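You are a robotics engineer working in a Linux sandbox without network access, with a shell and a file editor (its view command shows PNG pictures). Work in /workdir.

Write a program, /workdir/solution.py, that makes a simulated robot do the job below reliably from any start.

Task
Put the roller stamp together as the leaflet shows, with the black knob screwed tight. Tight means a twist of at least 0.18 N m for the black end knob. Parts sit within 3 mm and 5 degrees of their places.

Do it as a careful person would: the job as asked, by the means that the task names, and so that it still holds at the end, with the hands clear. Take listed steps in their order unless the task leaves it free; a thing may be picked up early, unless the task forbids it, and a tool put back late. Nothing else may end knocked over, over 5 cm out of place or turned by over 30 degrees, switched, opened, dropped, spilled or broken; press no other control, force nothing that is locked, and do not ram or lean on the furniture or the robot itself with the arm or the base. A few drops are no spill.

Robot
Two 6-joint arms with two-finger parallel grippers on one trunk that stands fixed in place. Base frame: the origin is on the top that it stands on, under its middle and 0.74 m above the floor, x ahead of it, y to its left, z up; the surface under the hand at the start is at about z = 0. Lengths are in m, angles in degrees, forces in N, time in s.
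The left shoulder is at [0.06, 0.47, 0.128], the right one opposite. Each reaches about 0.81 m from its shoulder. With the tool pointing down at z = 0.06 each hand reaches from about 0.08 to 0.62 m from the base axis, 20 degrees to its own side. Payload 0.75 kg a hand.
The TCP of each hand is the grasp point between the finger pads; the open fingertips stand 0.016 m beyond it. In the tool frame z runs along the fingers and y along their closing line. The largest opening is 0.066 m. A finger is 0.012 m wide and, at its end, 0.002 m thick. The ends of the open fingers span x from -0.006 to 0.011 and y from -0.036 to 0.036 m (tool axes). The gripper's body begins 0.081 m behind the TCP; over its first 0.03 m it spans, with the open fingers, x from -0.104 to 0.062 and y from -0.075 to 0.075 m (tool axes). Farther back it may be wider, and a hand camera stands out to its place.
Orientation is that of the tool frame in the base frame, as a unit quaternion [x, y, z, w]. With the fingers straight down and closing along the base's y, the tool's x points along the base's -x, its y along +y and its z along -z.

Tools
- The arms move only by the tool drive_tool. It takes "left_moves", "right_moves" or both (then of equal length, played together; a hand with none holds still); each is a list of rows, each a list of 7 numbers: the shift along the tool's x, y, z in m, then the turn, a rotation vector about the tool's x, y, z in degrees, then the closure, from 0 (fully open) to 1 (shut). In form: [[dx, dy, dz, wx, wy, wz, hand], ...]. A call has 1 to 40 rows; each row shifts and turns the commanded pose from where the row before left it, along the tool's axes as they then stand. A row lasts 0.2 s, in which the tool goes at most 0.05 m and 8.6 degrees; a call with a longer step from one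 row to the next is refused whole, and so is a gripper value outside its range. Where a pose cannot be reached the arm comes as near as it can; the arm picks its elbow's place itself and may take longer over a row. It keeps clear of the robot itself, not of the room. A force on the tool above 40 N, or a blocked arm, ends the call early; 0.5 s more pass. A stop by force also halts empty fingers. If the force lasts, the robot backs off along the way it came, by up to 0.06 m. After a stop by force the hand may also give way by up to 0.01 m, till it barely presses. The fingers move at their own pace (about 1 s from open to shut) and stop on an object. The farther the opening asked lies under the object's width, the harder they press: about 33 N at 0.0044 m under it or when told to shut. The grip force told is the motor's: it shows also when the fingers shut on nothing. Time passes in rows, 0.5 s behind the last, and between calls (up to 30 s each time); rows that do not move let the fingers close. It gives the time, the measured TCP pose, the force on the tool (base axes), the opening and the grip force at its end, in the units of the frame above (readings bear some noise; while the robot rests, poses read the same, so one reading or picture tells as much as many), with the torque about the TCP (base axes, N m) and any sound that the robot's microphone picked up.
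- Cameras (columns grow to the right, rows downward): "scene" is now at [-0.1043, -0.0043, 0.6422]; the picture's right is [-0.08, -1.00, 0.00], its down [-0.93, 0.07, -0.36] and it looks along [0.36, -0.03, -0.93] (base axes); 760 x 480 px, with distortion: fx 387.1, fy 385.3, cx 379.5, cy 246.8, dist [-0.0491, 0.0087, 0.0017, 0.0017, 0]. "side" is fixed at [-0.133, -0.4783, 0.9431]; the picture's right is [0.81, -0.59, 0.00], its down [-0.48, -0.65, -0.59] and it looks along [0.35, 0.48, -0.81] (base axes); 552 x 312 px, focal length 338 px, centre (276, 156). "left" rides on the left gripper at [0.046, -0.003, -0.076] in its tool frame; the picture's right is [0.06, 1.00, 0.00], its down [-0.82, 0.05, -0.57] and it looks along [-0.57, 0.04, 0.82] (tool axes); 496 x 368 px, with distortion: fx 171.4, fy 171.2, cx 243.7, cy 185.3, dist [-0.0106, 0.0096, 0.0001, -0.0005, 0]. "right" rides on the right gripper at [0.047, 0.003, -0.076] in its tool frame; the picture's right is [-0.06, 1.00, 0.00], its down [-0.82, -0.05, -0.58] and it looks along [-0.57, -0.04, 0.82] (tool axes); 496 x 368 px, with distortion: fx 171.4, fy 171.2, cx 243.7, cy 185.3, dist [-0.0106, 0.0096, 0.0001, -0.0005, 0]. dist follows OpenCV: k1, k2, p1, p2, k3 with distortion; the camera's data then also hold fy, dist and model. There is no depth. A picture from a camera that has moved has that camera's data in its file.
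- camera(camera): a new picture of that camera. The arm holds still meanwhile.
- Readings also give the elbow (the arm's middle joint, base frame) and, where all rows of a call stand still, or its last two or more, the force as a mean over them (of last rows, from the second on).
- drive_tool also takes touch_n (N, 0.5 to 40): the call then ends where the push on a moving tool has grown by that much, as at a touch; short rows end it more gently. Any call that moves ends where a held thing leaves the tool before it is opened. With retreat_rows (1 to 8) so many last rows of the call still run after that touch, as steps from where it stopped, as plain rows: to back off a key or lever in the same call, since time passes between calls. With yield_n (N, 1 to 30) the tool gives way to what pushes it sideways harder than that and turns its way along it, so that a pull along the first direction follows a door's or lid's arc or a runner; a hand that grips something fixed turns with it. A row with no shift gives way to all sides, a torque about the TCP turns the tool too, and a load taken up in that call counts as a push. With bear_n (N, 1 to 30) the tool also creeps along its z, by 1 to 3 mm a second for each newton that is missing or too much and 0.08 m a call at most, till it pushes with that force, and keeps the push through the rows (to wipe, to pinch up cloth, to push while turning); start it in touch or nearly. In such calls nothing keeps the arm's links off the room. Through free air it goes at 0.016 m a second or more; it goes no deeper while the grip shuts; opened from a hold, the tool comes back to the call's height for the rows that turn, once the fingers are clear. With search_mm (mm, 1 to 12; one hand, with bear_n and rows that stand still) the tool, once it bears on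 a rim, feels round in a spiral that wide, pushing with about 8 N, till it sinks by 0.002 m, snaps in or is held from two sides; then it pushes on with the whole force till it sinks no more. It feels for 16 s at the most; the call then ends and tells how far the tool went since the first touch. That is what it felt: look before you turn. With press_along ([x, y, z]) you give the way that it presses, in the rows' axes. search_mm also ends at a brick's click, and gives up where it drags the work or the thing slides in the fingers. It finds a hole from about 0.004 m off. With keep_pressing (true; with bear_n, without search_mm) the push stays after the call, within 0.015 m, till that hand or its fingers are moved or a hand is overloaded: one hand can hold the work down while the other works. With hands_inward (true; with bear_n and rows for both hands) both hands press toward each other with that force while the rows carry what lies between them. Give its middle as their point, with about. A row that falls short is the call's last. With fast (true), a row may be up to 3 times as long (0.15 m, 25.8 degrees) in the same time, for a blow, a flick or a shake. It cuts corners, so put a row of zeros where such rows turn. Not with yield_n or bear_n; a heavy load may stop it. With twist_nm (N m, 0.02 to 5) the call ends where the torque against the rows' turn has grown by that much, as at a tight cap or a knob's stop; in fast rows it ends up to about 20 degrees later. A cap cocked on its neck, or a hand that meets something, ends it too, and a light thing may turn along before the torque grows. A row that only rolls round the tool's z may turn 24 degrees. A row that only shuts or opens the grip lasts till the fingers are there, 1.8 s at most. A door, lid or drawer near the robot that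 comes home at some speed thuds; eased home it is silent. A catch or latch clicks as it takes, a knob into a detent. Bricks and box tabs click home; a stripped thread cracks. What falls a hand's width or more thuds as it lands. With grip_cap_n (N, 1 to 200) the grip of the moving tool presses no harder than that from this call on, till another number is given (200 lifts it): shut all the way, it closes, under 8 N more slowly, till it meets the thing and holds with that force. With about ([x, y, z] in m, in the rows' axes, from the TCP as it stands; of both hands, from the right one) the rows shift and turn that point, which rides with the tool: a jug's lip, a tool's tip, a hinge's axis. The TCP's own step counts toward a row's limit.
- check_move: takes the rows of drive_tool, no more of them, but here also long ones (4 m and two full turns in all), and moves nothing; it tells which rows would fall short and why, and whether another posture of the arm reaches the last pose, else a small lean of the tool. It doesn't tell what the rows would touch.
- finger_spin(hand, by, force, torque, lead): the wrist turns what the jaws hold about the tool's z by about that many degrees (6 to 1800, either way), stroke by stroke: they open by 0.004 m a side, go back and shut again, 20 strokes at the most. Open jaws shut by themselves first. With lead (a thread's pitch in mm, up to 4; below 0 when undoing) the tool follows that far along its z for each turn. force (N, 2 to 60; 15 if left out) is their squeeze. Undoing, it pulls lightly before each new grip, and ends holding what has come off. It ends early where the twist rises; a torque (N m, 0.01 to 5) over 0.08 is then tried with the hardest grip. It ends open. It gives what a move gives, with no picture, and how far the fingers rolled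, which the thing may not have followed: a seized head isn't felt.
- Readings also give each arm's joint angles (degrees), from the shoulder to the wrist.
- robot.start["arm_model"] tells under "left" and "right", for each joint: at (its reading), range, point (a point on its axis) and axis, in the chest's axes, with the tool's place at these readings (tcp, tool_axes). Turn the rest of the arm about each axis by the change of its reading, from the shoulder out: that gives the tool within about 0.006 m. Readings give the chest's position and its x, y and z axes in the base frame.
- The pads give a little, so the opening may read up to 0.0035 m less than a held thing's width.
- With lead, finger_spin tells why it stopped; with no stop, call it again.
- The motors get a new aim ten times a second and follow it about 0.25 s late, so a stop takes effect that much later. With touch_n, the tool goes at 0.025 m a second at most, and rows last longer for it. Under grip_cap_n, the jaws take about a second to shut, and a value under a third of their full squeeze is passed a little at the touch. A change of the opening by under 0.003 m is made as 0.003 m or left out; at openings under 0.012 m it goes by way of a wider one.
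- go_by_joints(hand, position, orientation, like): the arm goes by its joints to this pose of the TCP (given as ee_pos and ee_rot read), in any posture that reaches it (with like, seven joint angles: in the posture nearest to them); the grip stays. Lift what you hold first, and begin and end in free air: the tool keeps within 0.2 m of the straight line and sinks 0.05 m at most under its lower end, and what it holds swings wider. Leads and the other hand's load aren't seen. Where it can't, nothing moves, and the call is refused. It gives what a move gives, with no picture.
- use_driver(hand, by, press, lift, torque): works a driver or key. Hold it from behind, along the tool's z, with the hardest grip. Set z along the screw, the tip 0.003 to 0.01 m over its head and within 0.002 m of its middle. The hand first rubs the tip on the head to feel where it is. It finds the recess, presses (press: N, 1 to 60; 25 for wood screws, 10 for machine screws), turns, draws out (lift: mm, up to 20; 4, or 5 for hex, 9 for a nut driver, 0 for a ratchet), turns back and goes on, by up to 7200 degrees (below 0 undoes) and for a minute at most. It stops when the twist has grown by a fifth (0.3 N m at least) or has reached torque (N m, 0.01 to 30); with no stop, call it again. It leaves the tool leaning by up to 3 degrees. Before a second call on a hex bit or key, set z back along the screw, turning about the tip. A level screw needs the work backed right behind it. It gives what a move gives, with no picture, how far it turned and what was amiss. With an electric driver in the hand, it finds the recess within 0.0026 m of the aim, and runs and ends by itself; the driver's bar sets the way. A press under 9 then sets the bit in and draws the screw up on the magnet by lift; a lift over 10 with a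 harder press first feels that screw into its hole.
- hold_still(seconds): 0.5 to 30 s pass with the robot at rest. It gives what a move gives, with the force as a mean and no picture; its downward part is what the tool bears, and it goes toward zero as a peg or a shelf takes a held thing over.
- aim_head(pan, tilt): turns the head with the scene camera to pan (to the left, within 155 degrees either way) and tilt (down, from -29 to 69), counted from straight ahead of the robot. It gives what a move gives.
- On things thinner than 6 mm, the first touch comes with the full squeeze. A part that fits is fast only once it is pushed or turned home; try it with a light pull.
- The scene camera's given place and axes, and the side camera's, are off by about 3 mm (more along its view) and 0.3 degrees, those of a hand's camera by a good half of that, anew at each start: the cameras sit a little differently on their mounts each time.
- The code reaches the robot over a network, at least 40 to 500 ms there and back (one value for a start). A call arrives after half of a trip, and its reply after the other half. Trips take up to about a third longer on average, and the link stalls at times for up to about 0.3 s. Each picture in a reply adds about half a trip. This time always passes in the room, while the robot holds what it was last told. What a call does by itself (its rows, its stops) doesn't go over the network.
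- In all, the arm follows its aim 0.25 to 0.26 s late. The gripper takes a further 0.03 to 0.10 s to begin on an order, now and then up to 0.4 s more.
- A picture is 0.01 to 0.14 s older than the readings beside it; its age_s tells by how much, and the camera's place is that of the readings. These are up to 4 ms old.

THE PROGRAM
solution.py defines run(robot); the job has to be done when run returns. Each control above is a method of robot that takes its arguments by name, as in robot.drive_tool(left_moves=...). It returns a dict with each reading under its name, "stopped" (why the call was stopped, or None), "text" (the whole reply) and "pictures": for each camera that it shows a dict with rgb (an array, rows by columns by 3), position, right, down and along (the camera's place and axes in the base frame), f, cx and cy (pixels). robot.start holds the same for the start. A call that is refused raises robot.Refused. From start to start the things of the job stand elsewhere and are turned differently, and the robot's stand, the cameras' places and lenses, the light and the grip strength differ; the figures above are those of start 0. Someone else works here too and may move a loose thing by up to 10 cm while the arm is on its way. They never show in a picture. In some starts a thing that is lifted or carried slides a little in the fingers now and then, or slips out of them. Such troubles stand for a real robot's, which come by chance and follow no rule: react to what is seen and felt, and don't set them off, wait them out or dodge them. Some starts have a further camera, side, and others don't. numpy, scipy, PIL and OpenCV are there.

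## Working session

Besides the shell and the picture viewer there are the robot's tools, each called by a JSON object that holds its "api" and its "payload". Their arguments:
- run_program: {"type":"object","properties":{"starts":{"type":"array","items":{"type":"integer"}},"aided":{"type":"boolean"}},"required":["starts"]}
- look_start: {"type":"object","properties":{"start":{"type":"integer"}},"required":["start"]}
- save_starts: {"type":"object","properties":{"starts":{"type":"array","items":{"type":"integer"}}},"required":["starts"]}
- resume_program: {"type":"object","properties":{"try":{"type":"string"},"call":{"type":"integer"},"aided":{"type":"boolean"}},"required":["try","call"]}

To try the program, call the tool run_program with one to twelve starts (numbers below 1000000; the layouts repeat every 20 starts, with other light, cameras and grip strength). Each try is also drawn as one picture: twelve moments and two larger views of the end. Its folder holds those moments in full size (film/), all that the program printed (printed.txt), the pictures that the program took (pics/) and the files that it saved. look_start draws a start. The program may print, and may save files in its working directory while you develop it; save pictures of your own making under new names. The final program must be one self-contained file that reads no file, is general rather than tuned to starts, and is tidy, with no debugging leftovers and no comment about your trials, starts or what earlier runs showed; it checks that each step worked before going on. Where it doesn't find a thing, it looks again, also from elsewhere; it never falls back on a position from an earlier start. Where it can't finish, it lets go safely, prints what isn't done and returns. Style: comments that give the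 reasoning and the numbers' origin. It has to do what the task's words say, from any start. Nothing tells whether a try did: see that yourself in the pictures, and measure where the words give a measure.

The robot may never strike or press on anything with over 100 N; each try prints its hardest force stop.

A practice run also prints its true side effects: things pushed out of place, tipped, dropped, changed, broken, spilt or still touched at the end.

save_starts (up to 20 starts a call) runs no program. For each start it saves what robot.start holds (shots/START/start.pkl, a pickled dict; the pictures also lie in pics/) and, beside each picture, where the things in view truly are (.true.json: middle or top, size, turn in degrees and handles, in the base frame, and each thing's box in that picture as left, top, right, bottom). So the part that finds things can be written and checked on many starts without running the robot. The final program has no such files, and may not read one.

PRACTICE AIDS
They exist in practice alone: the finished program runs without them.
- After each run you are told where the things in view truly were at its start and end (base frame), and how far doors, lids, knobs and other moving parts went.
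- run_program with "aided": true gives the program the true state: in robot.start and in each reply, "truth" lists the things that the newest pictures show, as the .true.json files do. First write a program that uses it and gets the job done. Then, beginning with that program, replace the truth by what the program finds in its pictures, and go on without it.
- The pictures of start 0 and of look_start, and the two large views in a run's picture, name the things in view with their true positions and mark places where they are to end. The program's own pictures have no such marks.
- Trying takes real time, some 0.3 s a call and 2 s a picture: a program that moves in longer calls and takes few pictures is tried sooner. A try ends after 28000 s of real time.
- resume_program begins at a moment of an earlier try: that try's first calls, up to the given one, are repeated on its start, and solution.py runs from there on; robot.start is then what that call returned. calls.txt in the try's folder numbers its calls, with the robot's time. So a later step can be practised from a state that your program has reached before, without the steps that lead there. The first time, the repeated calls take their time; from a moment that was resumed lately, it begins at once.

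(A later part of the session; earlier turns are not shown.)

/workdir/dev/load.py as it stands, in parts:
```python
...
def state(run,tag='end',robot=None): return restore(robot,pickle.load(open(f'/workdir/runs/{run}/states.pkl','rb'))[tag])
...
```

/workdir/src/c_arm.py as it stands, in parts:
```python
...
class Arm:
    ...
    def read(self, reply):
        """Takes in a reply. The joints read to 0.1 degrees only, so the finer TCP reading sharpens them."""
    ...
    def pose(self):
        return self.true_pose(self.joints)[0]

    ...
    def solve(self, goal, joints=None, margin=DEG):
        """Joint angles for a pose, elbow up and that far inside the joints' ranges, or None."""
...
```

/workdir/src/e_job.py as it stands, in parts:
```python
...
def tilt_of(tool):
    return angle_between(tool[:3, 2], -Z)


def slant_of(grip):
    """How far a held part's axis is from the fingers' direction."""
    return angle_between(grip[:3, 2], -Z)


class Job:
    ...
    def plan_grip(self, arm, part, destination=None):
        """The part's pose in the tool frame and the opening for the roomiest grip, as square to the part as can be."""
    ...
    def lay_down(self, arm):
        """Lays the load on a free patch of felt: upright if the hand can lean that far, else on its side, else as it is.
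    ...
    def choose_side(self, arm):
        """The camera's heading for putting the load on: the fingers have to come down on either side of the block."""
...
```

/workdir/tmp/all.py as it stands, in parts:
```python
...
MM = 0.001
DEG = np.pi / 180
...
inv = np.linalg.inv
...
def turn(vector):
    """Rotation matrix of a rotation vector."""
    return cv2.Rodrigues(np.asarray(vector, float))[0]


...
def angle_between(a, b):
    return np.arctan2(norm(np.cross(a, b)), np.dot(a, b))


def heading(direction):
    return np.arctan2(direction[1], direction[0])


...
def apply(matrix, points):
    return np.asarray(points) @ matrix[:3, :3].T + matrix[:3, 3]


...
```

```bash
cd /workdir; sed -n 441,900p src/e_*.py
```

```text
        places = [place for place, _ in options]
        tools, obstacles = [place @ inv(arm.grip) for place in places], self.obstacles(arm)
        costs = crowding(clearances(spread_out(tools, hand_points(part.width + 8 * MM)), obstacles), 2.5 * MM)
        # The next grip needs room all round, and a part that hangs over the board's edge would tip.
        beside = [each for each in obstacles if each[0] not in (TABLE, BOARD)]
        costs += crowding(clearances(spread_out(places, part.corners[::5]), beside) - 4 * MM, 12 * MM)
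        costs += [cost + 10 * norm(place[:2, 3] - board[:2, 3]) * (1 if part.is_round else 2) for place, cost in options]
        self.set_down(arm, places[self.choose(arm, tools, costs)])

    # ------------------------------------------------------------ the workplace

    def body_is_handy(self):
        """Both hands have to reach the axle, with room round it, and the left one the block from behind.

        With the body's heading above -89 degrees, the left wrist would be nearly straight for that.
        """
        x, y, _ = self.body.pose[:3, 3]
        return 0.17 < x < 0.25 and -0.08 < y < 0.04 and -118 * DEG < heading(self.body.pose[:3, 0]) < -89 * DEG

    def bring_body(self, away_from=None):
        """Stands the body in the clear between the boards, with its block to the left; or just well away from a part."""
        slack = 0.0 if away_from is None else 0.05
        places = [upright((x, y, 0), yaw * DEG) for x in np.arange(0.19 - slack / 2, 0.231 + slack, 0.02)
                  for y in np.arange(-0.06 - slack, 0.021 + slack, 0.02) for yaw in (-100, -110)]
        points = spread_out(places, np.vstack([BLOCK.corners, STACK.corners])[::4])
        arm = self.arm_for(self.body)
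        costs = crowding(clearances(points, [each for each in self.obstacles(arm, [self.body]) if each[0] is not TABLE]), 12 * MM)
        costs += [norm(gap(place, upright((0.21, -0.02, 0), -100 * DEG)) * [3, 3, 0, 0, 0, 0.5]) for place in places]
        if away_from is not None:
            costs += 5 * crowding(clearances(points, [(away_from.solids[0], away_from.pose)]), 25 * MM)
        if np.isinf(costs.min()):
            return self.clear_way(self.body)
        place = places[np.argmin(costs)]
        self.pick(arm, self.body, [self.locate_body(arm)], place)
        self.set_down(arm, place)
        self.locate_body(arm)

    # ------------------------------------------------------------ putting parts on

    def measure_body(self, view, spread, swing):
        """Refits the body, expected within that spread and swing of yaw, standing flat. Tells whether it showed."""
        view = copy.deepcopy(view)
        for part in self.fitted:
            for solid in part.solids:
                view.paint(view.covered, apply(self.body.pose @ part.seat, solid.corners), 1)
        flat = upright(self.body.pose[:3, 3] * [1, 1, 0], heading(self.body.pose[:3, 0]))
        # A wide search can catch on a parallel edge, so it starts from several places.
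        wide = spread > 3 * MM
        fit = max((Fit([view], self.body, flat, [spread, spread, MM, 0.2 * DEG, 0.2 * DEG, swing],
                       (12, 8, 5, 3, 2, 1.5) if wide else (5, 3, 2, 1.5), flat @ shift(way * spread))
                   for way in ([0 * X, X, -X, Y, -Y] if wide else [0 * X])), key=lambda fit: fit.score)
        show("body", view, self.body, fit, self.body.pose, mmdeg(fit.spread))  # dev
        if fit.score > SURE:
            self.body.pose = fit.pose
        return fit.score > SURE

    def shows_body(self, view):
        """Measures the body, which may be a centimetre from where it was thought to be."""
        return self.measure_body(view, 8 * MM, 4 * DEG) and self.measure_body(view, 3 * MM, 2 * DEG)

    def locate_body(self, arm):
        """Measures the body in a picture from across it, where the fingers hide least. Returns that."""
        for attempt in range(3):
            if attempt:
                any(self.update(view) for view in self.overviews())
            sides = heading(self.body.pose[:3, 1]) + np.add.outer([0, 180], [0, 15, -15, 30, -30]).ravel() * DEG
            view = self.look_at(arm, apply(self.body.pose, [-0.055, 0, BLOCK.top]), 0.15, sides=sides)
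            if self.shows_body(view):
                return view
        raise Trouble("the body isn't to be found")

    def over_seat(self, arm, side, bottom, aside=(0, 0)):
        """The tool's pose that holds its load level over the seat, with the underside at that height."""
        part, tool = arm.load, pointing_down(side)
        tool = turn_onto(tool @ arm.grip[:3, 2], Z) @ tool
        if not part.is_round:
            tool = turn(Z * -wrapped(2 * heading(tool @ arm.grip[:3, 0])) / 2) @ tool
        middle = np.r_[part.seat[:2, 3] + aside, bottom + part.half_height]
        return self.body.pose @ pose(tool, middle - tool @ arm.grip[:3, 3])

    def underside(self, arm, x=0.0):
        """The height of the load's underside over that point of the body's centre line."""
        held = inv(self.body.pose) @ arm.pose @ arm.grip
        return ((held[:3, 3] - X * x) @ held[:3, 2] - arm.load.half_height) / held[2, 2]

    def choose_side(self, arm):
        """The camera's heading for putting the load on: the fingers have to come down on either side of the block."""
        part = arm.load
        sides = np.add.outer([0, 180], [0, 12, -12, 24, -24] if part.is_round else [0]).ravel() * DEG
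        # Fingertips that stand out under the part land first; it drops the last millimetres then.
        tools = [self.over_seat(arm, side, part.seat[2, 3] - part.half_height + 4 * MM) for side in sides]
        costs = crowding(clearances(spread_out(tools, hand_points(part.width + 8 * MM)), self.obstacles(arm)), 4 * MM)
        return sides[self.choose(arm, tools, costs + 0.5 * np.abs(np.sin(sides)) + 0.2 * np.cos(sides))]

    def take_aim(self, arm, side):
        """Measures the body with the hand already turned as for putting on, so that its errors are much the same.

        The camera sees the whole block when its middle is 33 mm ahead of the fingers and 40 mm beside the load.
        """
        for attempt in range(3):
            if attempt:
                any(self.update(view) for view in self.overviews())
            tool = self.over_seat(arm, side, STUD.top + 10 * MM)
            ahead, beside, _ = (tool[:3, :3] * [[1], [1], [0]]).T
            middle = apply(self.body.pose, BLOCK.middle) * [1, 1, 0] + Z * tool[2, 3]
            tools = [pose(tool[:3, :3], middle - 33 * MM * ahead + way * 40 * MM * beside) for way in (1, -1)]
            costs = crowding(clearances(spread_out(tools, self.bulk(arm)), self.obstacles(arm)), 20 * MM)
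            self.travel(arm, tools[self.choose(arm, tools, costs)], 4 * MM)
            if self.shows_body(self.look(arm)):
                return
        raise Trouble("the body isn't to be found")

    def feel_stud(self, arm, side):
        """The height of the stud's end as this arm reads it, felt by setting the knob on it well off centre.

        The thread lets the knob in by 4 mm only, and the arm's height can be off by half of that.
        """
        above, below = (self.over_seat(arm, side, STUD.top + way * 5 * MM, (0, 3.5 * MM)) for way in (1, -1))
        arm.go(above, MM, 5 * MM)
        arm.move(below, 2 * MM, free=False)
        felt = self.underside(arm)
        say("   felt", self.rel(arm), arm.reply[arm.side + "_ft_force"])  # dev
        arm.move(above, 3 * MM, free=False)
        return np.clip(felt, STUD.top - 2.5 * MM, STUD.top + 2.5 * MM)

    def slip_over(self, arm, side, gate, x):
        """Gets the load's hole over the end of a shaft at that height. Tells whether it went on.

        Each move lands about as far off as the hole has play, so the hand pecks, in a widening spiral. 7 mm past
        a blocked end press with some 10 N, which neither drags the body nor turns the part much in the fingers.
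        """
        for attempt in range(8):
            aside = 0.45 * MM * np.sqrt(attempt) * np.array([np.cos(2.4 * attempt + 2.3), np.sin(2.4 * attempt + 2.3)])
            arm.go(self.over_seat(arm, side, gate + 3.5 * MM, aside), 1.5 * MM, 5 * MM)
            view = self.look(arm)
            # Only the rings leave enough of the block in sight to check on it from here.
            if arm.load not in (self.plate, self.knob) and not self.measure_body(view, 0.7 * MM, 0.3 * DEG):
                return False
            arm.go(self.over_seat(arm, side, gate + 3 * MM, aside), 0.6 * MM, 5 * MM)
            say("   peck", attempt, "gate %.1f" % (gate / MM), "aside", aside / MM, "from", self.rel(arm), end=" ")  # dev
            arm.move(self.over_seat(arm, side, gate - 7 * MM, aside), 2 * MM, free=False)
            say("to", self.rel(arm), arm.reply[arm.side + "_ft_force"])  # dev
            if self.underside(arm, x) < gate - 2.5 * MM:
                # It may have given way in the fingers instead.
                self.look(arm)
                say("   seen", self.rel(arm), self.underside(arm, x) / MM)  # dev
                if self.underside(arm, x) < gate - 2.5 * MM:
                    return True
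            arm.move(self.over_seat(arm, side, gate + 3 * MM), 3 * MM, free=False)
        return False

    def rel(self, arm):  # dev
        held = inv(self.body.pose) @ arm.pose @ arm.grip  # dev
        return np.r_[(held[:3, 3] - arm.load.seat[:3, 3] * [1, 1, 0]) / MM - Z * arm.load.half_height / MM, held[:2, 2] / DEG].round(1)  # dev

    def lower(self, arm):
        """Takes the load over the shafts' ends, the highest first. Returns the camera's heading."""
        part = arm.load
        for _ in range(3):
            if slant_of(arm.grip) > 25 * DEG:
                break
            side = self.choose_side(arm)
            self.take_aim(arm, side)
            self.travel(arm, self.over_seat(arm, side, STUD.top + 10 * MM), 3 * MM)
            gates = [(self.feel_stud(arm, side), 0.0)] if part is self.knob else part.gates
            if all(self.slip_over(arm, side, gate, x) for gate, x in gates):
                return side
            arm.move(shift(Z * (STUD.top + 12 * MM - self.underside(arm))) @ arm.pose, 5 * MM, free=False)
        raise Trouble(f"the {part.name} doesn't go on")

    def put_on(self, arm):
        """Takes a ring or the plate down to its seat. The knob stays where its thread takes hold."""
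        part = arm.load
        side = self.lower(arm)
        floor = part.seat[2, 3] - part.half_height
        # In stages, so that a jam meets no more than some 20 N.
        while part is not self.knob and self.underside(arm) > floor + 2 * MM:
            before = self.underside(arm)
            arm.move(self.over_seat(arm, side, max(before - 13 * MM, floor - 0.5 * MM)), 4 * MM, free=False)
            say("   down", self.rel(arm), arm.reply[arm.side + "_ft_force"])  # dev
            if self.underside(arm) > before - MM:
                if before > floor + 6 * MM:
                    raise Trouble(f"the {part.name} jams")
                break
        self.let_go(arm, STUD.top - floor + 10 * MM)

    def measure_seated(self, part, view):
        """Measures a part on or up to a centimetre over its seat. Tells whether it showed there."""
        seat = self.body.pose @ part.seat
        fit = max((Fit([view], part, seat, [2 * MM, 2 * MM, 4 * MM, 3 * DEG, 3 * DEG, 3 * DEG], (8, 5, 3, 2, 1.5), shift(Z * lift) @ seat)
                   for lift in (0, 6 * MM)), key=lambda fit: fit.score)
        show("seated", view, part, fit, seat)  # dev
        if fit.score > 0.8 * SURE:
            part.pose = fit.pose
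        return fit.score > 0.8 * SURE

    def check_on(self, arm, part):
        """Makes sure that the hand's camera shows the part as fitted, from where it is or else from across the body."""
        self.fitted.append(part)        # so that the body is measured by what the part leaves in sight
        try:
            view = arm.look()
            if not (self.measure_body(view, 2 * MM, DEG) and self.measure_seated(part, view) and self.is_on(part)):
                if not (self.measure_seated(part, self.locate_body(arm)) and self.is_on(part)):
                    raise Trouble(f"the {part.name} isn't in its place")
        finally:
            self.fitted.pop()

    # ------------------------------------------------------------ screwing the knob down

    def steady_body(self, arm):
        """Grips the block's rear end, leaning back out of the other hand's way. The stamp would turn with the knob."""
        grip = pose(pointing_down(0, 45 * DEG), [-95 * MM, 0, 42 * MM]) @ shift([-PAD, 0, -TIP])
        arm.set_fingers(self.body.width + 20 * MM)
        self.travel(arm, self.body.pose @ grip @ shift(Z * -40 * MM), 3 * MM)
        if not self.shows_body(arm.look()):
            raise Trouble("the body is no longer where it was")
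        for back in (15 * MM, 0.0):
            arm.go(self.body.pose @ grip @ shift(Z * -back), MM, 8 * MM)
            self.measure_body(arm.look(), 2 * MM, DEG)
        arm.go(self.body.pose @ grip, MM, 8 * MM)
        arm.set_fingers(0)
        if not self.holds(arm, self.body):
            raise Trouble("the fingers missed the block")

    def choose_stroke(self, arm):
        """The camera's heading at the start of a stroke, such that the hand has room and the wrist range for all of it."""
        tools = [self.over_knob(side) for side in CIRCLE]
        sweep = np.vstack([hand_points(arm.width) @ turn(Z * angle).T for angle in np.linspace(0, STROKE, 7)])
        costs = crowding(clearances(spread_out(tools, sweep), self.obstacles(arm, [self.body])), 20 * MM)
        for i, joints in enumerate(map(arm.solve, tools)):
            if joints is None or joints[5] + STROKE > arm.limits[1, 5] - 8 * DEG:
                costs[i] = np.inf
        return CIRCLE[self.choose(arm, tools, costs, 0.02)]

    def over_knob(self, side, ahead=0.0):
        """The tool's pose with the knob that far along its x, and the fingertips 2 mm past the knob's rim."""
        return pose(pointing_down(side), self.knob.pose[:3, 3] + Z * (TIP - 4.2 * MM)) @ shift(X * -ahead)

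    def measure_knob(self, arm):
        """Refits the knob on the stud. The strokes make the stamp creep, now and then by several millimetres."""
        view = arm.look()
        fit = max((Fit([view], self.knob, self.knob.pose, [spread, spread, MM, DEG, DEG, DEG], reaches)
                   for spread, reaches in ((1.5 * MM, (5, 3, 2, 1.5)), (6 * MM, (16, 12, 8, 5, 3, 2, 1.5)))),
                  key=lambda fit: fit.score)
        show("knob", view, self.knob, fit, self.knob.pose)  # dev
        if fit.score < 0.8 * SURE:
            raise Trouble("the knob isn't on the stud")
        self.knob.pose = upright(fit.pose[:3, 3])

    def grip_knob(self, arm):
        arm.set_fingers(0)
        if not self.holds(arm, self.knob):
            raise Trouble("the fingers missed the knob")

    def stroke(self, arm, side):
        """Turns the knob by one stroke of the wrist. Tells whether it ran onto its seat."""
        self.measure_knob(arm)
        if not arm.is_at(self.over_knob(side), 1.3 * MM):
            arm.go(self.over_knob(side), 1.2 * MM)
        self.grip_knob(arm)
        start, held = arm.joints[5], apply(inv(arm.pose), self.knob.pose[:3, 3]) * [1, 0, 1]
        stopped = arm.roll(STROKE, twist_nm=0.15)
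        say("   stroke", round((arm.joints[5] - start) / DEG), stopped, arm.reply[arm.side + "_torque"], arm.reply[arm.side + "_ft_force"], arm.pose[:3, 3] / MM)  # dev
        self.knob.pose[:2, 3] = apply(arm.pose, held)[:2]
        self.knob.pose[2, 3] -= PITCH * (arm.joints[5] - start) / (2 * np.pi)
        arm.set_fingers(self.knob.width + 10 * MM)
        arm.roll(start - arm.joints[5])
        return bool(stopped)

    def draw_tight(self, arm, side):
        """Turns the knob on in small steps, and returns the twist that it took last.

        The wrist's own friction, some 0.1 N m, is read first with open fingers and taken off. Single readings
        scatter by 0.025 N m, so three in a row are averaged. The aim is 1.45 times the twist asked for, and
        comes down to 1.2 times if the pads slip over the knob's ribs before that.
        """
        def twist():
            arm.roll(2 * DEG)
            return -np.dot(arm.reply[arm.side + "_torque"], arm.pose[:3, 2])

        arm.go(self.over_knob(side, PAD), MM)
        friction = np.mean([twist() for _ in range(7)][1:])
        self.grip_knob(arm)
        twists = [0.0, 0.0]
        for aim in np.interp(np.arange(25), [12, 24], [1.45, 1.2]) * TIGHT:
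            twists.append(twist() - friction)
            if min(np.mean(twists[-3:]), twists[-1]) > aim:
                break
        say("   tight: friction %.2f" % friction, np.round(twists, 2), arm.reply[self.other(arm).side + "_torque"], arm.width)  # dev
        arm.set_fingers(self.knob.width + 10 * MM)
        return min(np.mean(twists[-3:]), twists[-1])

    def tighten(self):
        arm, holder = self.right, self.left
        self.steady_body(holder)
        self.knob.pose = upright(np.r_[self.body.pose[:2, 3], self.knob.pose[2, 3]])
        arm.set_fingers(self.knob.width + 10 * MM)
        side = self.choose_stroke(arm)
        # The body was last measured by the other arm, which may see it several millimetres elsewhere.
        self.travel(arm, shift(Z * 20 * MM) @ self.over_knob(side), 3 * MM)
        self.measure_knob(arm)
        arm.go(shift(Z * 12 * MM) @ self.over_knob(side), MM, 5 * MM)
        # From where it takes hold, the knob has 6 mm of thread to go: 18 strokes.
        twist = 0.0
        for _ in range(28):
            if self.stroke(arm, side):
                twist = self.draw_tight(arm, side)
                if twist > 1.2 * TIGHT:
                    break
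                arm.go(self.over_knob(side), 1.2 * MM)
        self.let_go(arm)
        self.let_go(holder, 40 * MM)
        self.park(holder)
        if twist < 1.2 * TIGHT:
            raise Trouble("the knob doesn't get tight")
        # A thread that binds would feel tight, too, but leave a gap under the knob.
        views = [self.locate_body(arm)]
        for _ in range(2):
            if all(self.measure_seated(part, views[-1]) for part in (self.plate, self.knob)):
                if gap(self.plate.pose, self.knob.pose)[2] < gap(self.plate.seat, self.knob.seat)[2] + 3.5 * MM:
                    self.twist = twist
                    return
            views.append(self.look_at(arm, self.knob.pose[:3, 3], 0.12, views))
        raise Trouble("the knob isn't seen to bear on the side plate")

    # ------------------------------------------------------------ the order of things

    def arm_for(self, part):
        """The arm on the part's side, with the other one parked. Wheels are laid out on the board without ribs."""
        if part.pose is None:
            arm = self.arms[self.ribs[0] ^ part.name.endswith("wheel")]
        else:
            arm = self.left if apply(part.pose, part.waist)[1] > 0 else self.right
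        self.park(self.other(arm))
        return arm

    def clear_way(self, thing):
        """Moves what most likely covers or crowds this thing: its nearest neighbour, or if it isn't seen the largest part."""
        others = [each for each in self.loose if each is not thing and each.pose is not None]
        if thing.pose is None:
            side = self.arm_for(thing).base[1]
            others = sorted((each for each in others if each.pose[1, 3] * side > 0), key=lambda each: -each.corners.max())
        else:
            points = apply(thing.pose, thing.corners)
            others = sorted(others + [self.body] * (thing is not self.body),
                            key=lambda each: clearances(points, [(solid, each.pose) for solid in each.solids]).min())
        other = next((each for each in others if each not in self.laid_aside), None)
        if other is None:
            self.laid_aside = []
            raise Trouble(f"nothing seems to be in the way of the {thing.name}")
        self.laid_aside.append(other)
        if other is self.body:
            # The body has to come back, so the part is taken out of its corner meanwhile.
            self.bring_body(away_from=thing)
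            other = thing
        arm = self.arm_for(other)
        self.pick(arm, other, self.locate(arm, other))
        self.lay_down(arm)

    def step(self):
        """Does the next thing that is due."""
        if not self.body_is_handy():
            return self.bring_body()
        if not self.loose:
            return self.tighten()
        part = self.loose[0]
        arm = self.arm_for(part)
        try:
            views = self.locate(arm, part)
        except Blocked as trouble:
            print(f"Looking for something in the way: {trouble}.")
            return self.clear_way(part)
        # A part that slipped over the axle may have found its seat by itself.
        if not self.is_on(part):
            self.pick(arm, part, views)
            mark(self, "put %s %d" % (part.name, len(STATES)))  # dev
            # What could only be had aslant is laid flat, to be picked up afresh.
            if slant_of(arm.grip) > 17 * DEG:
                return self.lay_down(arm)
            self.put_on(arm)
            self.check_on(arm, part)
        self.fitted.append(self.loose.pop(0))
        self.laid_aside, self.setbacks = [], 0

    def free_hand(self, arm):
        """Leaves the hand empty and open, without dropping what it still holds."""
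        arm.drive([np.zeros(6)] * 2)
        if arm.load is self.body and arm.width > 3 * MM:
            held = arm.pose @ arm.grip
            self.set_down(arm, upright(held[:3, 3] * [1, 1, 0], heading(held[:3, 0])))
        elif arm.load is not None and arm.width > 3 * MM:
            self.lay_down(arm)
        elif arm.closure == 1 or arm.pose[2, 3] < TRAVEL_HEIGHT - 15 * MM:
            self.let_go(arm)

    def recover(self):
        for arm in self.arms:
            self.free_hand(arm)
        if not self.loose:
            self.loose.append(self.fitted.pop())        # the knob has to be found on the stud anew
        if not any(self.update(view) for view in self.overviews()):
            raise Trouble("the body isn't to be seen upright")

    def assemble(self):
        """Works until the knob is tight. After a mishap it frees the hands, looks round and goes on from there."""
        mishaps, upset = 0, False
        for _ in range(50):
            try:
                if upset:
                    self.recover()
                    upset = False
                mark(self, "step %d" % len(STATES))  # dev
                self.step()
            except (Trouble, self.robot.Refused) as trouble:
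                print(f"Mishap: {trouble}.")
                mishaps, self.setbacks, upset = mishaps + 1, self.setbacks + 1, True
            if self.twist or mishaps > 12:
                return

    def finish(self):
        """Leaves both hands empty and away from the work, and says how far the job has got."""
        for action in (self.free_hand, self.park):
            for arm in self.arms:
                try:
                    action(arm)
                except (Trouble, self.robot.Refused) as trouble:
                    print(f"While clearing the {arm.side} hand: {trouble}.")
        if self.loose:
            print("Not done: still to go on, in this order: " + ", ".join(part.name for part in self.loose) + ".")
        elif not self.twist:
            print("Not done: the knob is on, but not known to be tight.")
        else:
            print(f"Done: the stamp is together, and the knob took {self.twist:.2f} N m.")


def run(robot):
    job = Job(robot)
    DEBUG["job"] = job  # dev
    try:
        job.survey()
        for arm in job.arms:
            job.calibrate(arm)
        job.assemble()
    except (Trouble, robot.Refused) as trouble:
        print(f"Can't begin: {trouble}.")
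    job.finish()
```

```bash
cd /workdir; cat dev/load.py dev/go.py dev/build.py dev/pre.py; ls runs/028_start6 runs/029_start16 | head -60
```

```text
import glob,pickle,sys
_s=[open(f).read() for f in sorted(glob.glob('/workdir/src/*.py'))]
open('/workdir/tmp/all.py','w').write(_s[0]+open('/workdir/dev/pre.py').read()+''.join(_s[1:]))
exec(compile(open('/workdir/tmp/all.py').read(),'/workdir/tmp/all.py','exec'))
def state(run,tag='end',robot=None): return restore(robot,pickle.load(open(f'/workdir/runs/{run}/states.pkl','rb'))[tag])
def records(run):
    out=[]
    for i,tag,name,d,T,before in pickle.load(open(f'/workdir/runs/{run}/log.pkl','rb'))[1]:
        v=View.__new__(View);v.__dict__.update(d);v.rgb=v.rgb.astype(np.float32);out.append((i,tag,name,v,T,before))
    return out
def picture(path):
    import json
    d=json.load(open(path[:-4]+'.json'));d['rgb']=cv2.imread(path)[:,:,::-1];return d
KEEP=True
_whole=run
def run(robot):
    if 'STATE' not in globals(): return _whole(robot)
    job=restore(robot,STATE)
    for arm in job.arms:
        if arm.load is not None:
            try:
                part=arm.load
                if slant_of(arm.grip)>17*DEG: job.lay_down(arm)
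                else: job.put_on(arm);job.check_on(arm,part);job.fitted.append(job.loose.pop(0))
            except Trouble as t: print('Mishap',t);job.recover()
    job.assemble();job.finish()
import sys,glob,re,pickle,base64
mode=sys.argv[1] if len(sys.argv)>1 else 'dev'
F=sorted(glob.glob('/workdir/src/*.py'))
s=[open(f).read() for f in F]
if mode=='final':
    t=''.join(l for l in ''.join(s).splitlines(True) if not l.rstrip().endswith('# dev'))
else:
    t=s[0]+open('/workdir/dev/pre.py').read()+''.join(s[1:])
    for m in sys.argv[2:]:
        if ':' in m:
            r,tag=m.split(':');st=pickle.load(open(f'/workdir/runs/{r}/states.pkl','rb'))[tag];print('resume',r,'call',st['calls'])
            t+=f'\nimport base64\nSTATE=pickle.loads(base64.b64decode({base64.b64encode(pickle.dumps(st))!r}))\n'
        else: t+='\n'+open(m).read()
    t+='''
_run=run
def run(robot):
    try: _run(Counting(robot))
    finally: dump()
'''
compile(t,'solution.py','exec')
open('/workdir/solution.py','w').write(t)
import pickle, time, os
LOG=[];DEBUG={'truth':{},'n':0,'ims':[],'rec':[]}
np.set_printoptions(precision=2, suppress=True, linewidth=200)
say=print
def mmdeg(v): return np.asarray(v)/np.r_[[MM]*3,[DEG]*3]
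def note_truth(reply):
    DEBUG['n']+=1
    T={}
    for t in reply.get('truth',[]) or []: T.setdefault(t['name'],[]).append(t)
    DEBUG['truth'].update(T)
def note_sound(reply):
    for l in (reply.get('text') or '').splitlines():
        if any(w in l.lower() for w in('sound','heard','crack','thud','click','microphone')): print('   SOUND',reply.get('time'),l[:200])
def overlay(view,shape,T,size=70,k=3,centre=None,text=None):
    P,a=shape.outline(apply(inv(T),view.eye)); px=view.pixels(apply(T,P))
    c=np.round((px.min(0)+px.max(0))/2 if centre is None else centre).astype(int)
    im=np.clip(view.rgb*200,0,255).astype(np.uint8)[:,:,::-1]
    M=np.array([[k,0,k*(size-c[0])],[0,k,k*(size-c[1])]],float)
    im=cv2.warpAffine(im,M,(int(2*size*k),int(2*size*k)),flags=cv2.INTER_CUBIC)
    for p,s in zip(px,view.shows(px)|shape.in_hand):
        cv2.circle(im,tuple(np.clip(np.round((p*k+M[:,2])*16),-1e6,1e6).astype(int).tolist()),12,(255,60,0) if s else (0,0,255),-1,cv2.LINE_AA,4)
    if text: cv2.putText(im,text,(3,14),0,0.42,(255,0,255),1)
    return im
def show(tag,view,shape,fit,before=None,extra=None):
    name=getattr(shape,'name','');i=len(DEBUG['ims']);T=fit.pose
    o=f'  [{i}] {tag} {name} score {fit.score:.2f} n {fit.count} at {T[:3,3]/MM} tilt {angle_between(T[:3,2],Z)/DEG:.1f}'
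    key=[k for k in DEBUG['truth'] if name and k.endswith(name.split()[-1]) and (not name.endswith('wheel') or k.startswith(name[:4]))]
    if key:
        def c(t): return np.array(t['centre']) if name!='body' else np.r_[t['centre'][:2],0]+0.047*turn(Z*t['yaw']*DEG)@X
        t=min(DEBUG['truth'][key[0]],key=lambda t:norm(T[:3,3]-c(t)))
        o+=f" | err {(T[:3,3]-c(t))/MM} true tilt {t.get('tilt',0)}"
        if name in('body','side plate'): o+=f" yaw err {wrapped(2*(heading(T[:3,0])-t['yaw']*DEG))/2/DEG:.1f}"
    if before is not None: o+=f' | moved {mmdeg(gap(before,T))}'
    if extra is not None: o+=f' | {np.round(extra,2)}'
    print(o)
    big=name=='body' or name=='side plate' or np.ptp(view.pixels(apply(T,shape.outline(apply(inv(T),view.eye))[0])),axis=0).max()>100
    DEBUG['ims'].append(overlay(view,shape,T,*((120,1.25) if big else (60,2.5)),text=f'{i} {tag} {name} {fit.score:.2f}'))
    if KEEP:
        d=dict(view.__dict__);d['rgb']=view.rgb.astype(np.float16);DEBUG['rec'].append((i,tag,name,d,T,before))
KEEP=False
def dump():
    ims=DEBUG['ims']
    for p in range(0,len(ims),24):
        part=ims[p:p+24];M=np.zeros((300*((len(part)+5)//6),1800,3),np.uint8)
        for k,im in enumerate(part): M[k//6*300:k//6*300+300,k%6*300:k%6*300+300]=im
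        cv2.imwrite(f'fits{p//24}.jpg',M,[1,90])
    pickle.dump((LOG,DEBUG['rec']),open('log.pkl','wb'))
    if 'job' in DEBUG: mark(DEBUG['job'],'end')
    pickle.dump(STATES,open('states.pkl','wb'))
STATES={};CALLS=[0]
class Counting:
    def __init__(s,r): s._r=r
    def __getattr__(s,k):
        v=getattr(s._r,k)
        if k in('start','Refused'): return v
        def f(**a):
            CALLS[0]+=1;return v(**a)
        return f
def things(job): return [job.body]+job.fitted+job.loose
def mark(job,tag):
    DEBUG['job']=job
    st=dict(calls=CALLS[0],arms=[{k:(v.name if k=='load' and v else v) for k,v in a.__dict__.items() if k not in('robot','reply')} for a in job.arms],
            poses={t.name:t.pose for t in things(job)},loose=[t.name for t in job.loose],fitted=[t.name for t in job.fitted],
            rest={k:getattr(job,k) for k in('boards','ribs','leaflet','twist')},held=[t.name for t in things(job) if t.was_held],aside=[t.name for t in job.laid_aside])
    STATES[tag]=copy.deepcopy(st);print('#### mark',tag,'call',CALLS[0],'time',max(a.reply['time'] for a in job.arms))
def restore(robot,st):
    init=Arm.__init__
    Arm.__init__=lambda s,r,side: s.__dict__.update(robot=r,reply={'time':0})
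    job=Job(robot);Arm.__init__=init
    T={t.name:t for t in things(job)}
    for a,d in zip(job.arms,st['arms']):
        a.__dict__.update(d);a.load=T.get(a.load)
    for n,p in st['poses'].items(): T[n].pose=p
    job.loose=[T[n] for n in st['loose']];job.fitted=[T[n] for n in st['fitted']]
    for n in st.get('held',[]): T[n].was_held=True
    job.laid_aside=[T[n] for n in st.get('aside',[])]
    job.__dict__.update(st['rest']);CALLS[0]=st['calls'];DEBUG['job']=job
    return job
runs/028_start6:
calls.txt
film
film.png
fits0.jpg
fits1.jpg
fits2.jpg
fits3.jpg
fits4.jpg
fits5.jpg
fits6.jpg
fits7.jpg
fits8.jpg
log.pkl
pics
printed.txt
solution.py
states.pkl

runs/029_start16:
calls.txt
film
film.png
fits0.jpg
fits1.jpg
fits2.jpg
fits3.jpg
fits4.jpg
fits5.jpg
log.pkl
pics
printed.txt
solution.py
states.pkl
```

```bash
cd /workdir; cat > tmp/c1.py <<'EOF'
exec(open('/workdir/dev/load.py').read())
import time
for run_ in ('028_start6','029_start16'):
    S=pickle.load(open(f'/workdir/runs/{run_}/states.pkl','rb'))
    print(run_,list(S))
    for tag in S:
        if not tag.startswith('put'): continue
        job=state(run_,tag)
        for arm in job.arms:
            if arm.load is None: continue
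            print(tag,arm.side,'slant %.0f'%(slant_of(arm.grip)/DEG))
            if slant_of(arm.grip)>17*DEG:
                def sd(a,where):
                    tool=where@inv(a.grip);print('   lay at',where[:3,3]/MM,'part tilt %.0f'%(angle_between(where[:3,2],Z)/DEG),'tool tilt %.0f'%(tilt_of(tool)/DEG),a.solve(tool)/DEG)
                job.set_down=sd
                t=time.time()
                try: job.lay_down(arm)
                except Trouble as e: print('   TROUBLE',e)
                print('   t',time.time()-t)
            else:
                try: print('   side',job.choose_side(arm)/DEG)
                except Trouble as e: print('   TROUBLE',e)
EOF
python tmp/c1.py
```

```text
028_start6 ['step 0', 'step 1', 'put teal wheel 2', 'step 3', 'put first spacer 4', 'step 5', 'put yellow wheel 6', 'step 7', 'put second spacer 8', 'step 9', 'put pink wheel 10', 'step 11', 'step 12', 'put side plate 13', 'step 14', 'put knob 15', 'step 16', 'step 17', 'step 18', 'step 19', 'put knob 20', 'step 21', 'put knob 22', 'step 23', 'end']
put teal wheel 2 left slant 0
   side 180.0
put first spacer 4 right slant 1
   side 180.0
put yellow wheel 6 left slant 0
   side 180.0
put second spacer 8 right slant 1
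   side 180.0
put pink wheel 10 left slant 0
   side 180.0
put side plate 13 right slant 1
   side 180.0
put knob 15 right slant 136
   lay at [ 240.57 -231.15   21.89] part tilt 90 tool tilt 46 [55.49 32.13 95.03 -3.17 97.37 -6.08]
   t 0.631084680557251
put knob 20 right slant 43
   lay at [ 240.57 -231.15   17.  ] part tilt 0 tool tilt 43 [ 27.43  -1.43 151.65  81.93  36.97  43.57]
   t 0.6847708225250244
put knob 22 right slant 0
   side 180.0
029_start16 ['step 0', 'step 1', 'put teal wheel 2', 'step 3', 'put first spacer 4', 'step 5', 'step 6', 'put yellow wheel 7', 'step 8', 'put second spacer 9', 'step 10', 'put second spacer 11', 'step 12', 'put pink wheel 13', 'step 14', 'put side plate 15', 'step 16', 'put knob 17', 'step 18', 'end']
put teal wheel 2 left slant 0
   side 180.0
put first spacer 4 right slant 0
   side 180.0
put yellow wheel 7 left slant 0
   side 180.0
put second spacer 9 right slant 17
   side 180.0
put second spacer 11 right slant 0
   side 180.0
put pink wheel 13 left slant 0
   side 180.0
put side plate 15 right slant 0
   side 180.0
put knob 17 right slant 53
   lay at [ 234.73 -193.07   17.84] part tilt 7 tool tilt 46 [ 56.65  -4.25 155.64 -10.65 -18.76   6.56]
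   t 0.636237382888794
```

```bash
cd /workdir; sed -i 's/        job=state(run_,tag)/        job=state(run_,tag)\n        for a in job.arms: a.limits[0,4]=6*DEG/' tmp/c1.py; cat >> tmp/c1.py <<'EOF'
for run_,tags in (('028_start6',['put knob 15','put knob 20']),('029_start16',['put knob 17'])):
    for tag in tags:
        job=state(run_,tag)
        for a in job.arms: a.limits[0,4]=6*DEG
        arm=job.right;k=job.knob;arm.load=None
        print(run_,tag,'knob at',k.pose[:3,3]/MM,'tilt',angle_between(k.pose[:3,2],Z)/DEG,'heading',heading(k.pose[:3,2])/DEG)
        try:
            g,o=job.plan_grip(arm,k);print(arm.solve(k.pose@inv(g))/DEG)
        except Trouble as e: print('TROUBLE',e)
# knob on its side, all headings, over the board
job=state('029_start16','put knob 17')
for a in job.arms: a.limits[0,4]=6*DEG
arm=job.right;k=job.knob;arm.load=None
b=arm.boards[1]
for hd in range(0,360,30):
    k.pose=pose(turn(Z*hd*DEG)@turn(Y*90*DEG),apply(b,[-0.03,0,0.022]))
    arm.load=None
    try:
        g,o=job.plan_grip(arm,k)
        arm.load=k;arm.grip=g
        def sd(a,where):
            tool=where@inv(a.grip);print('   lay at',where[:3,3]/MM,'part tilt %.0f'%(angle_between(where[:3,2],Z)/DEG),'tool tilt %.0f'%(tilt_of(tool)/DEG),a.solve(tool)/DEG)
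        job.set_down=sd;job.lay_down(arm)
    except Trouble as e: print(hd,'TROUBLE',e)
EOF
python tmp/c1.py | grep -vE "side 180|slant [01]$"
```

```text
028_start6 ['step 0', 'step 1', 'put teal wheel 2', 'step 3', 'put first spacer 4', 'step 5', 'put yellow wheel 6', 'step 7', 'put second spacer 8', 'step 9', 'put pink wheel 10', 'step 11', 'step 12', 'put side plate 13', 'step 14', 'put knob 15', 'step 16', 'step 17', 'step 18', 'step 19', 'put knob 20', 'step 21', 'put knob 22', 'step 23', 'end']
put knob 15 right slant 136
   lay at [ 240.57 -231.15   21.89] part tilt 90 tool tilt 46 [55.49 32.13 95.03 -3.17 97.37 -6.08]
   t 0.6321344375610352
put knob 20 right slant 43
   lay at [ 240.57 -231.15   17.  ] part tilt 0 tool tilt 43 [ 27.43  -1.43 151.65  81.93  36.97  43.57]
   t 0.6942226886749268
029_start16 ['step 0', 'step 1', 'put teal wheel 2', 'step 3', 'put first spacer 4', 'step 5', 'step 6', 'put yellow wheel 7', 'step 8', 'put second spacer 9', 'step 10', 'put second spacer 11', 'step 12', 'put pink wheel 13', 'step 14', 'put side plate 15', 'step 16', 'put knob 17', 'step 18', 'end']
put second spacer 9 right slant 17
put knob 17 right slant 53
   lay at [ 234.73 -193.07   17.84] part tilt 7 tool tilt 46 [  49.95   34.39   91.31   13.19   96.59 -164.47]
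   t 0.7292056083679199
028_start6 put knob 15 knob at [ 194.94 -363.06    8.55] tilt 178.79079309395757 heading 142.06874020691032
   grip: cost 6.82 tilt 46 open 0.0388 in hand 135
[   2.33    8.21  142.5    31.1    69.06 -161.6 ]
028_start6 put knob 20 knob at [ 240.68 -232.45   22.99] tilt 87.80978617137283 heading -121.62750044814459
   grip: cost 2.98 tilt 28 open 0.0388 in hand 60
[ 50.71 -11.59 149.64  12.61  13.54 -21.53]
029_start16 put knob 17 knob at [269.74 -93.8   15.46] tilt 89.03825160990951 heading 64.58583355392587
   grip: cost 2.58 tilt 37 open 0.0388 in hand 52
[ 63.15  51.89  55.06  -4.03 108.08  -1.63]
   grip: cost 2.33 tilt 45 open 0.0388 in hand 45
   lay at [ 234.73 -193.07   16.99] part tilt 0 tool tilt 45 [59.18 37.09 87.02 -1.73 99.48 -1.52]
   grip: cost 2.33 tilt 45 open 0.0388 in hand 45
   lay at [ 234.73 -193.07   16.99] part tilt 0 tool tilt 45 [59.18 37.09 87.02 -1.73 99.48 -1.52]
   grip: cost 2.34 tilt 45 open 0.0388 in hand 45
   lay at [ 234.73 -193.07   16.99] part tilt 0 tool tilt 45 [  50.02   34.08   91.72   13.05   95.84 -164.46]
   grip: cost 2.33 tilt 45 open 0.0388 in hand 45
   lay at [ 234.73 -193.07   16.99] part tilt 0 tool tilt 45 [59.18 37.09 87.02 -1.73 99.48 -1.52]
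   grip: cost 2.35 tilt 45 open 0.0388 in hand 45
   lay at [ 234.73 -193.07   16.99] part tilt 0 tool tilt 45 [  50.02   34.08   91.72   13.05   95.84 -164.46]
   grip: cost 2.35 tilt 45 open 0.0388 in hand 45
   lay at [ 234.73 -193.07   16.99] part tilt 0 tool tilt 45 [59.18 37.09 87.02 -1.73 99.48 -1.52]
   grip: cost 2.34 tilt 45 open 0.0388 in hand 45
   lay at [ 234.73 -193.07   16.99] part tilt 0 tool tilt 45 [  50.02   34.08   91.72   13.05   95.84 -164.46]
   grip: cost 2.34 tilt 45 open 0.0388 in hand 45
   lay at [ 234.73 -193.07   16.99] part tilt 0 tool tilt 45 [  50.02   34.08   91.72   13.05   95.84 -164.46]
   grip: cost 3.12 tilt 23 open 0.0388 in hand 68
   lay at [ 234.73 -193.07   19.12] part tilt 21 tool tilt 46 [ 59.19  37.75  86.23  -1.76 101.11  -1.52]
   grip: cost 2.34 tilt 45 open 0.0388 in hand 45
   lay at [ 234.73 -193.07   16.99] part tilt 0 tool tilt 45 [  50.02   34.08   91.72   13.05   95.84 -164.46]
   grip: cost 2.33 tilt 45 open 0.0388 in hand 45
   lay at [ 234.73 -193.07   16.99] part tilt 0 tool tilt 45 [59.18 37.09 87.02 -1.73 99.48 -1.52]
   grip: cost 2.34 tilt 45 open 0.0388 in hand 45
   lay at [ 234.73 -193.07   16.99] part tilt 0 tool tilt 45 [  50.02   34.08   91.72   13.05   95.84 -164.46]
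```

```bash
cd /workdir; python dev/build.py dev dev/go.py; rm -rf tmp/src_031; cp -r src tmp/src_031; wc -l solution.py; df -h /workdir | tail -1; du -sh runs
```

```text
1839 solution.py
/dev/vda        252G  5.7G   76G   7% /
3.6G	runs
```

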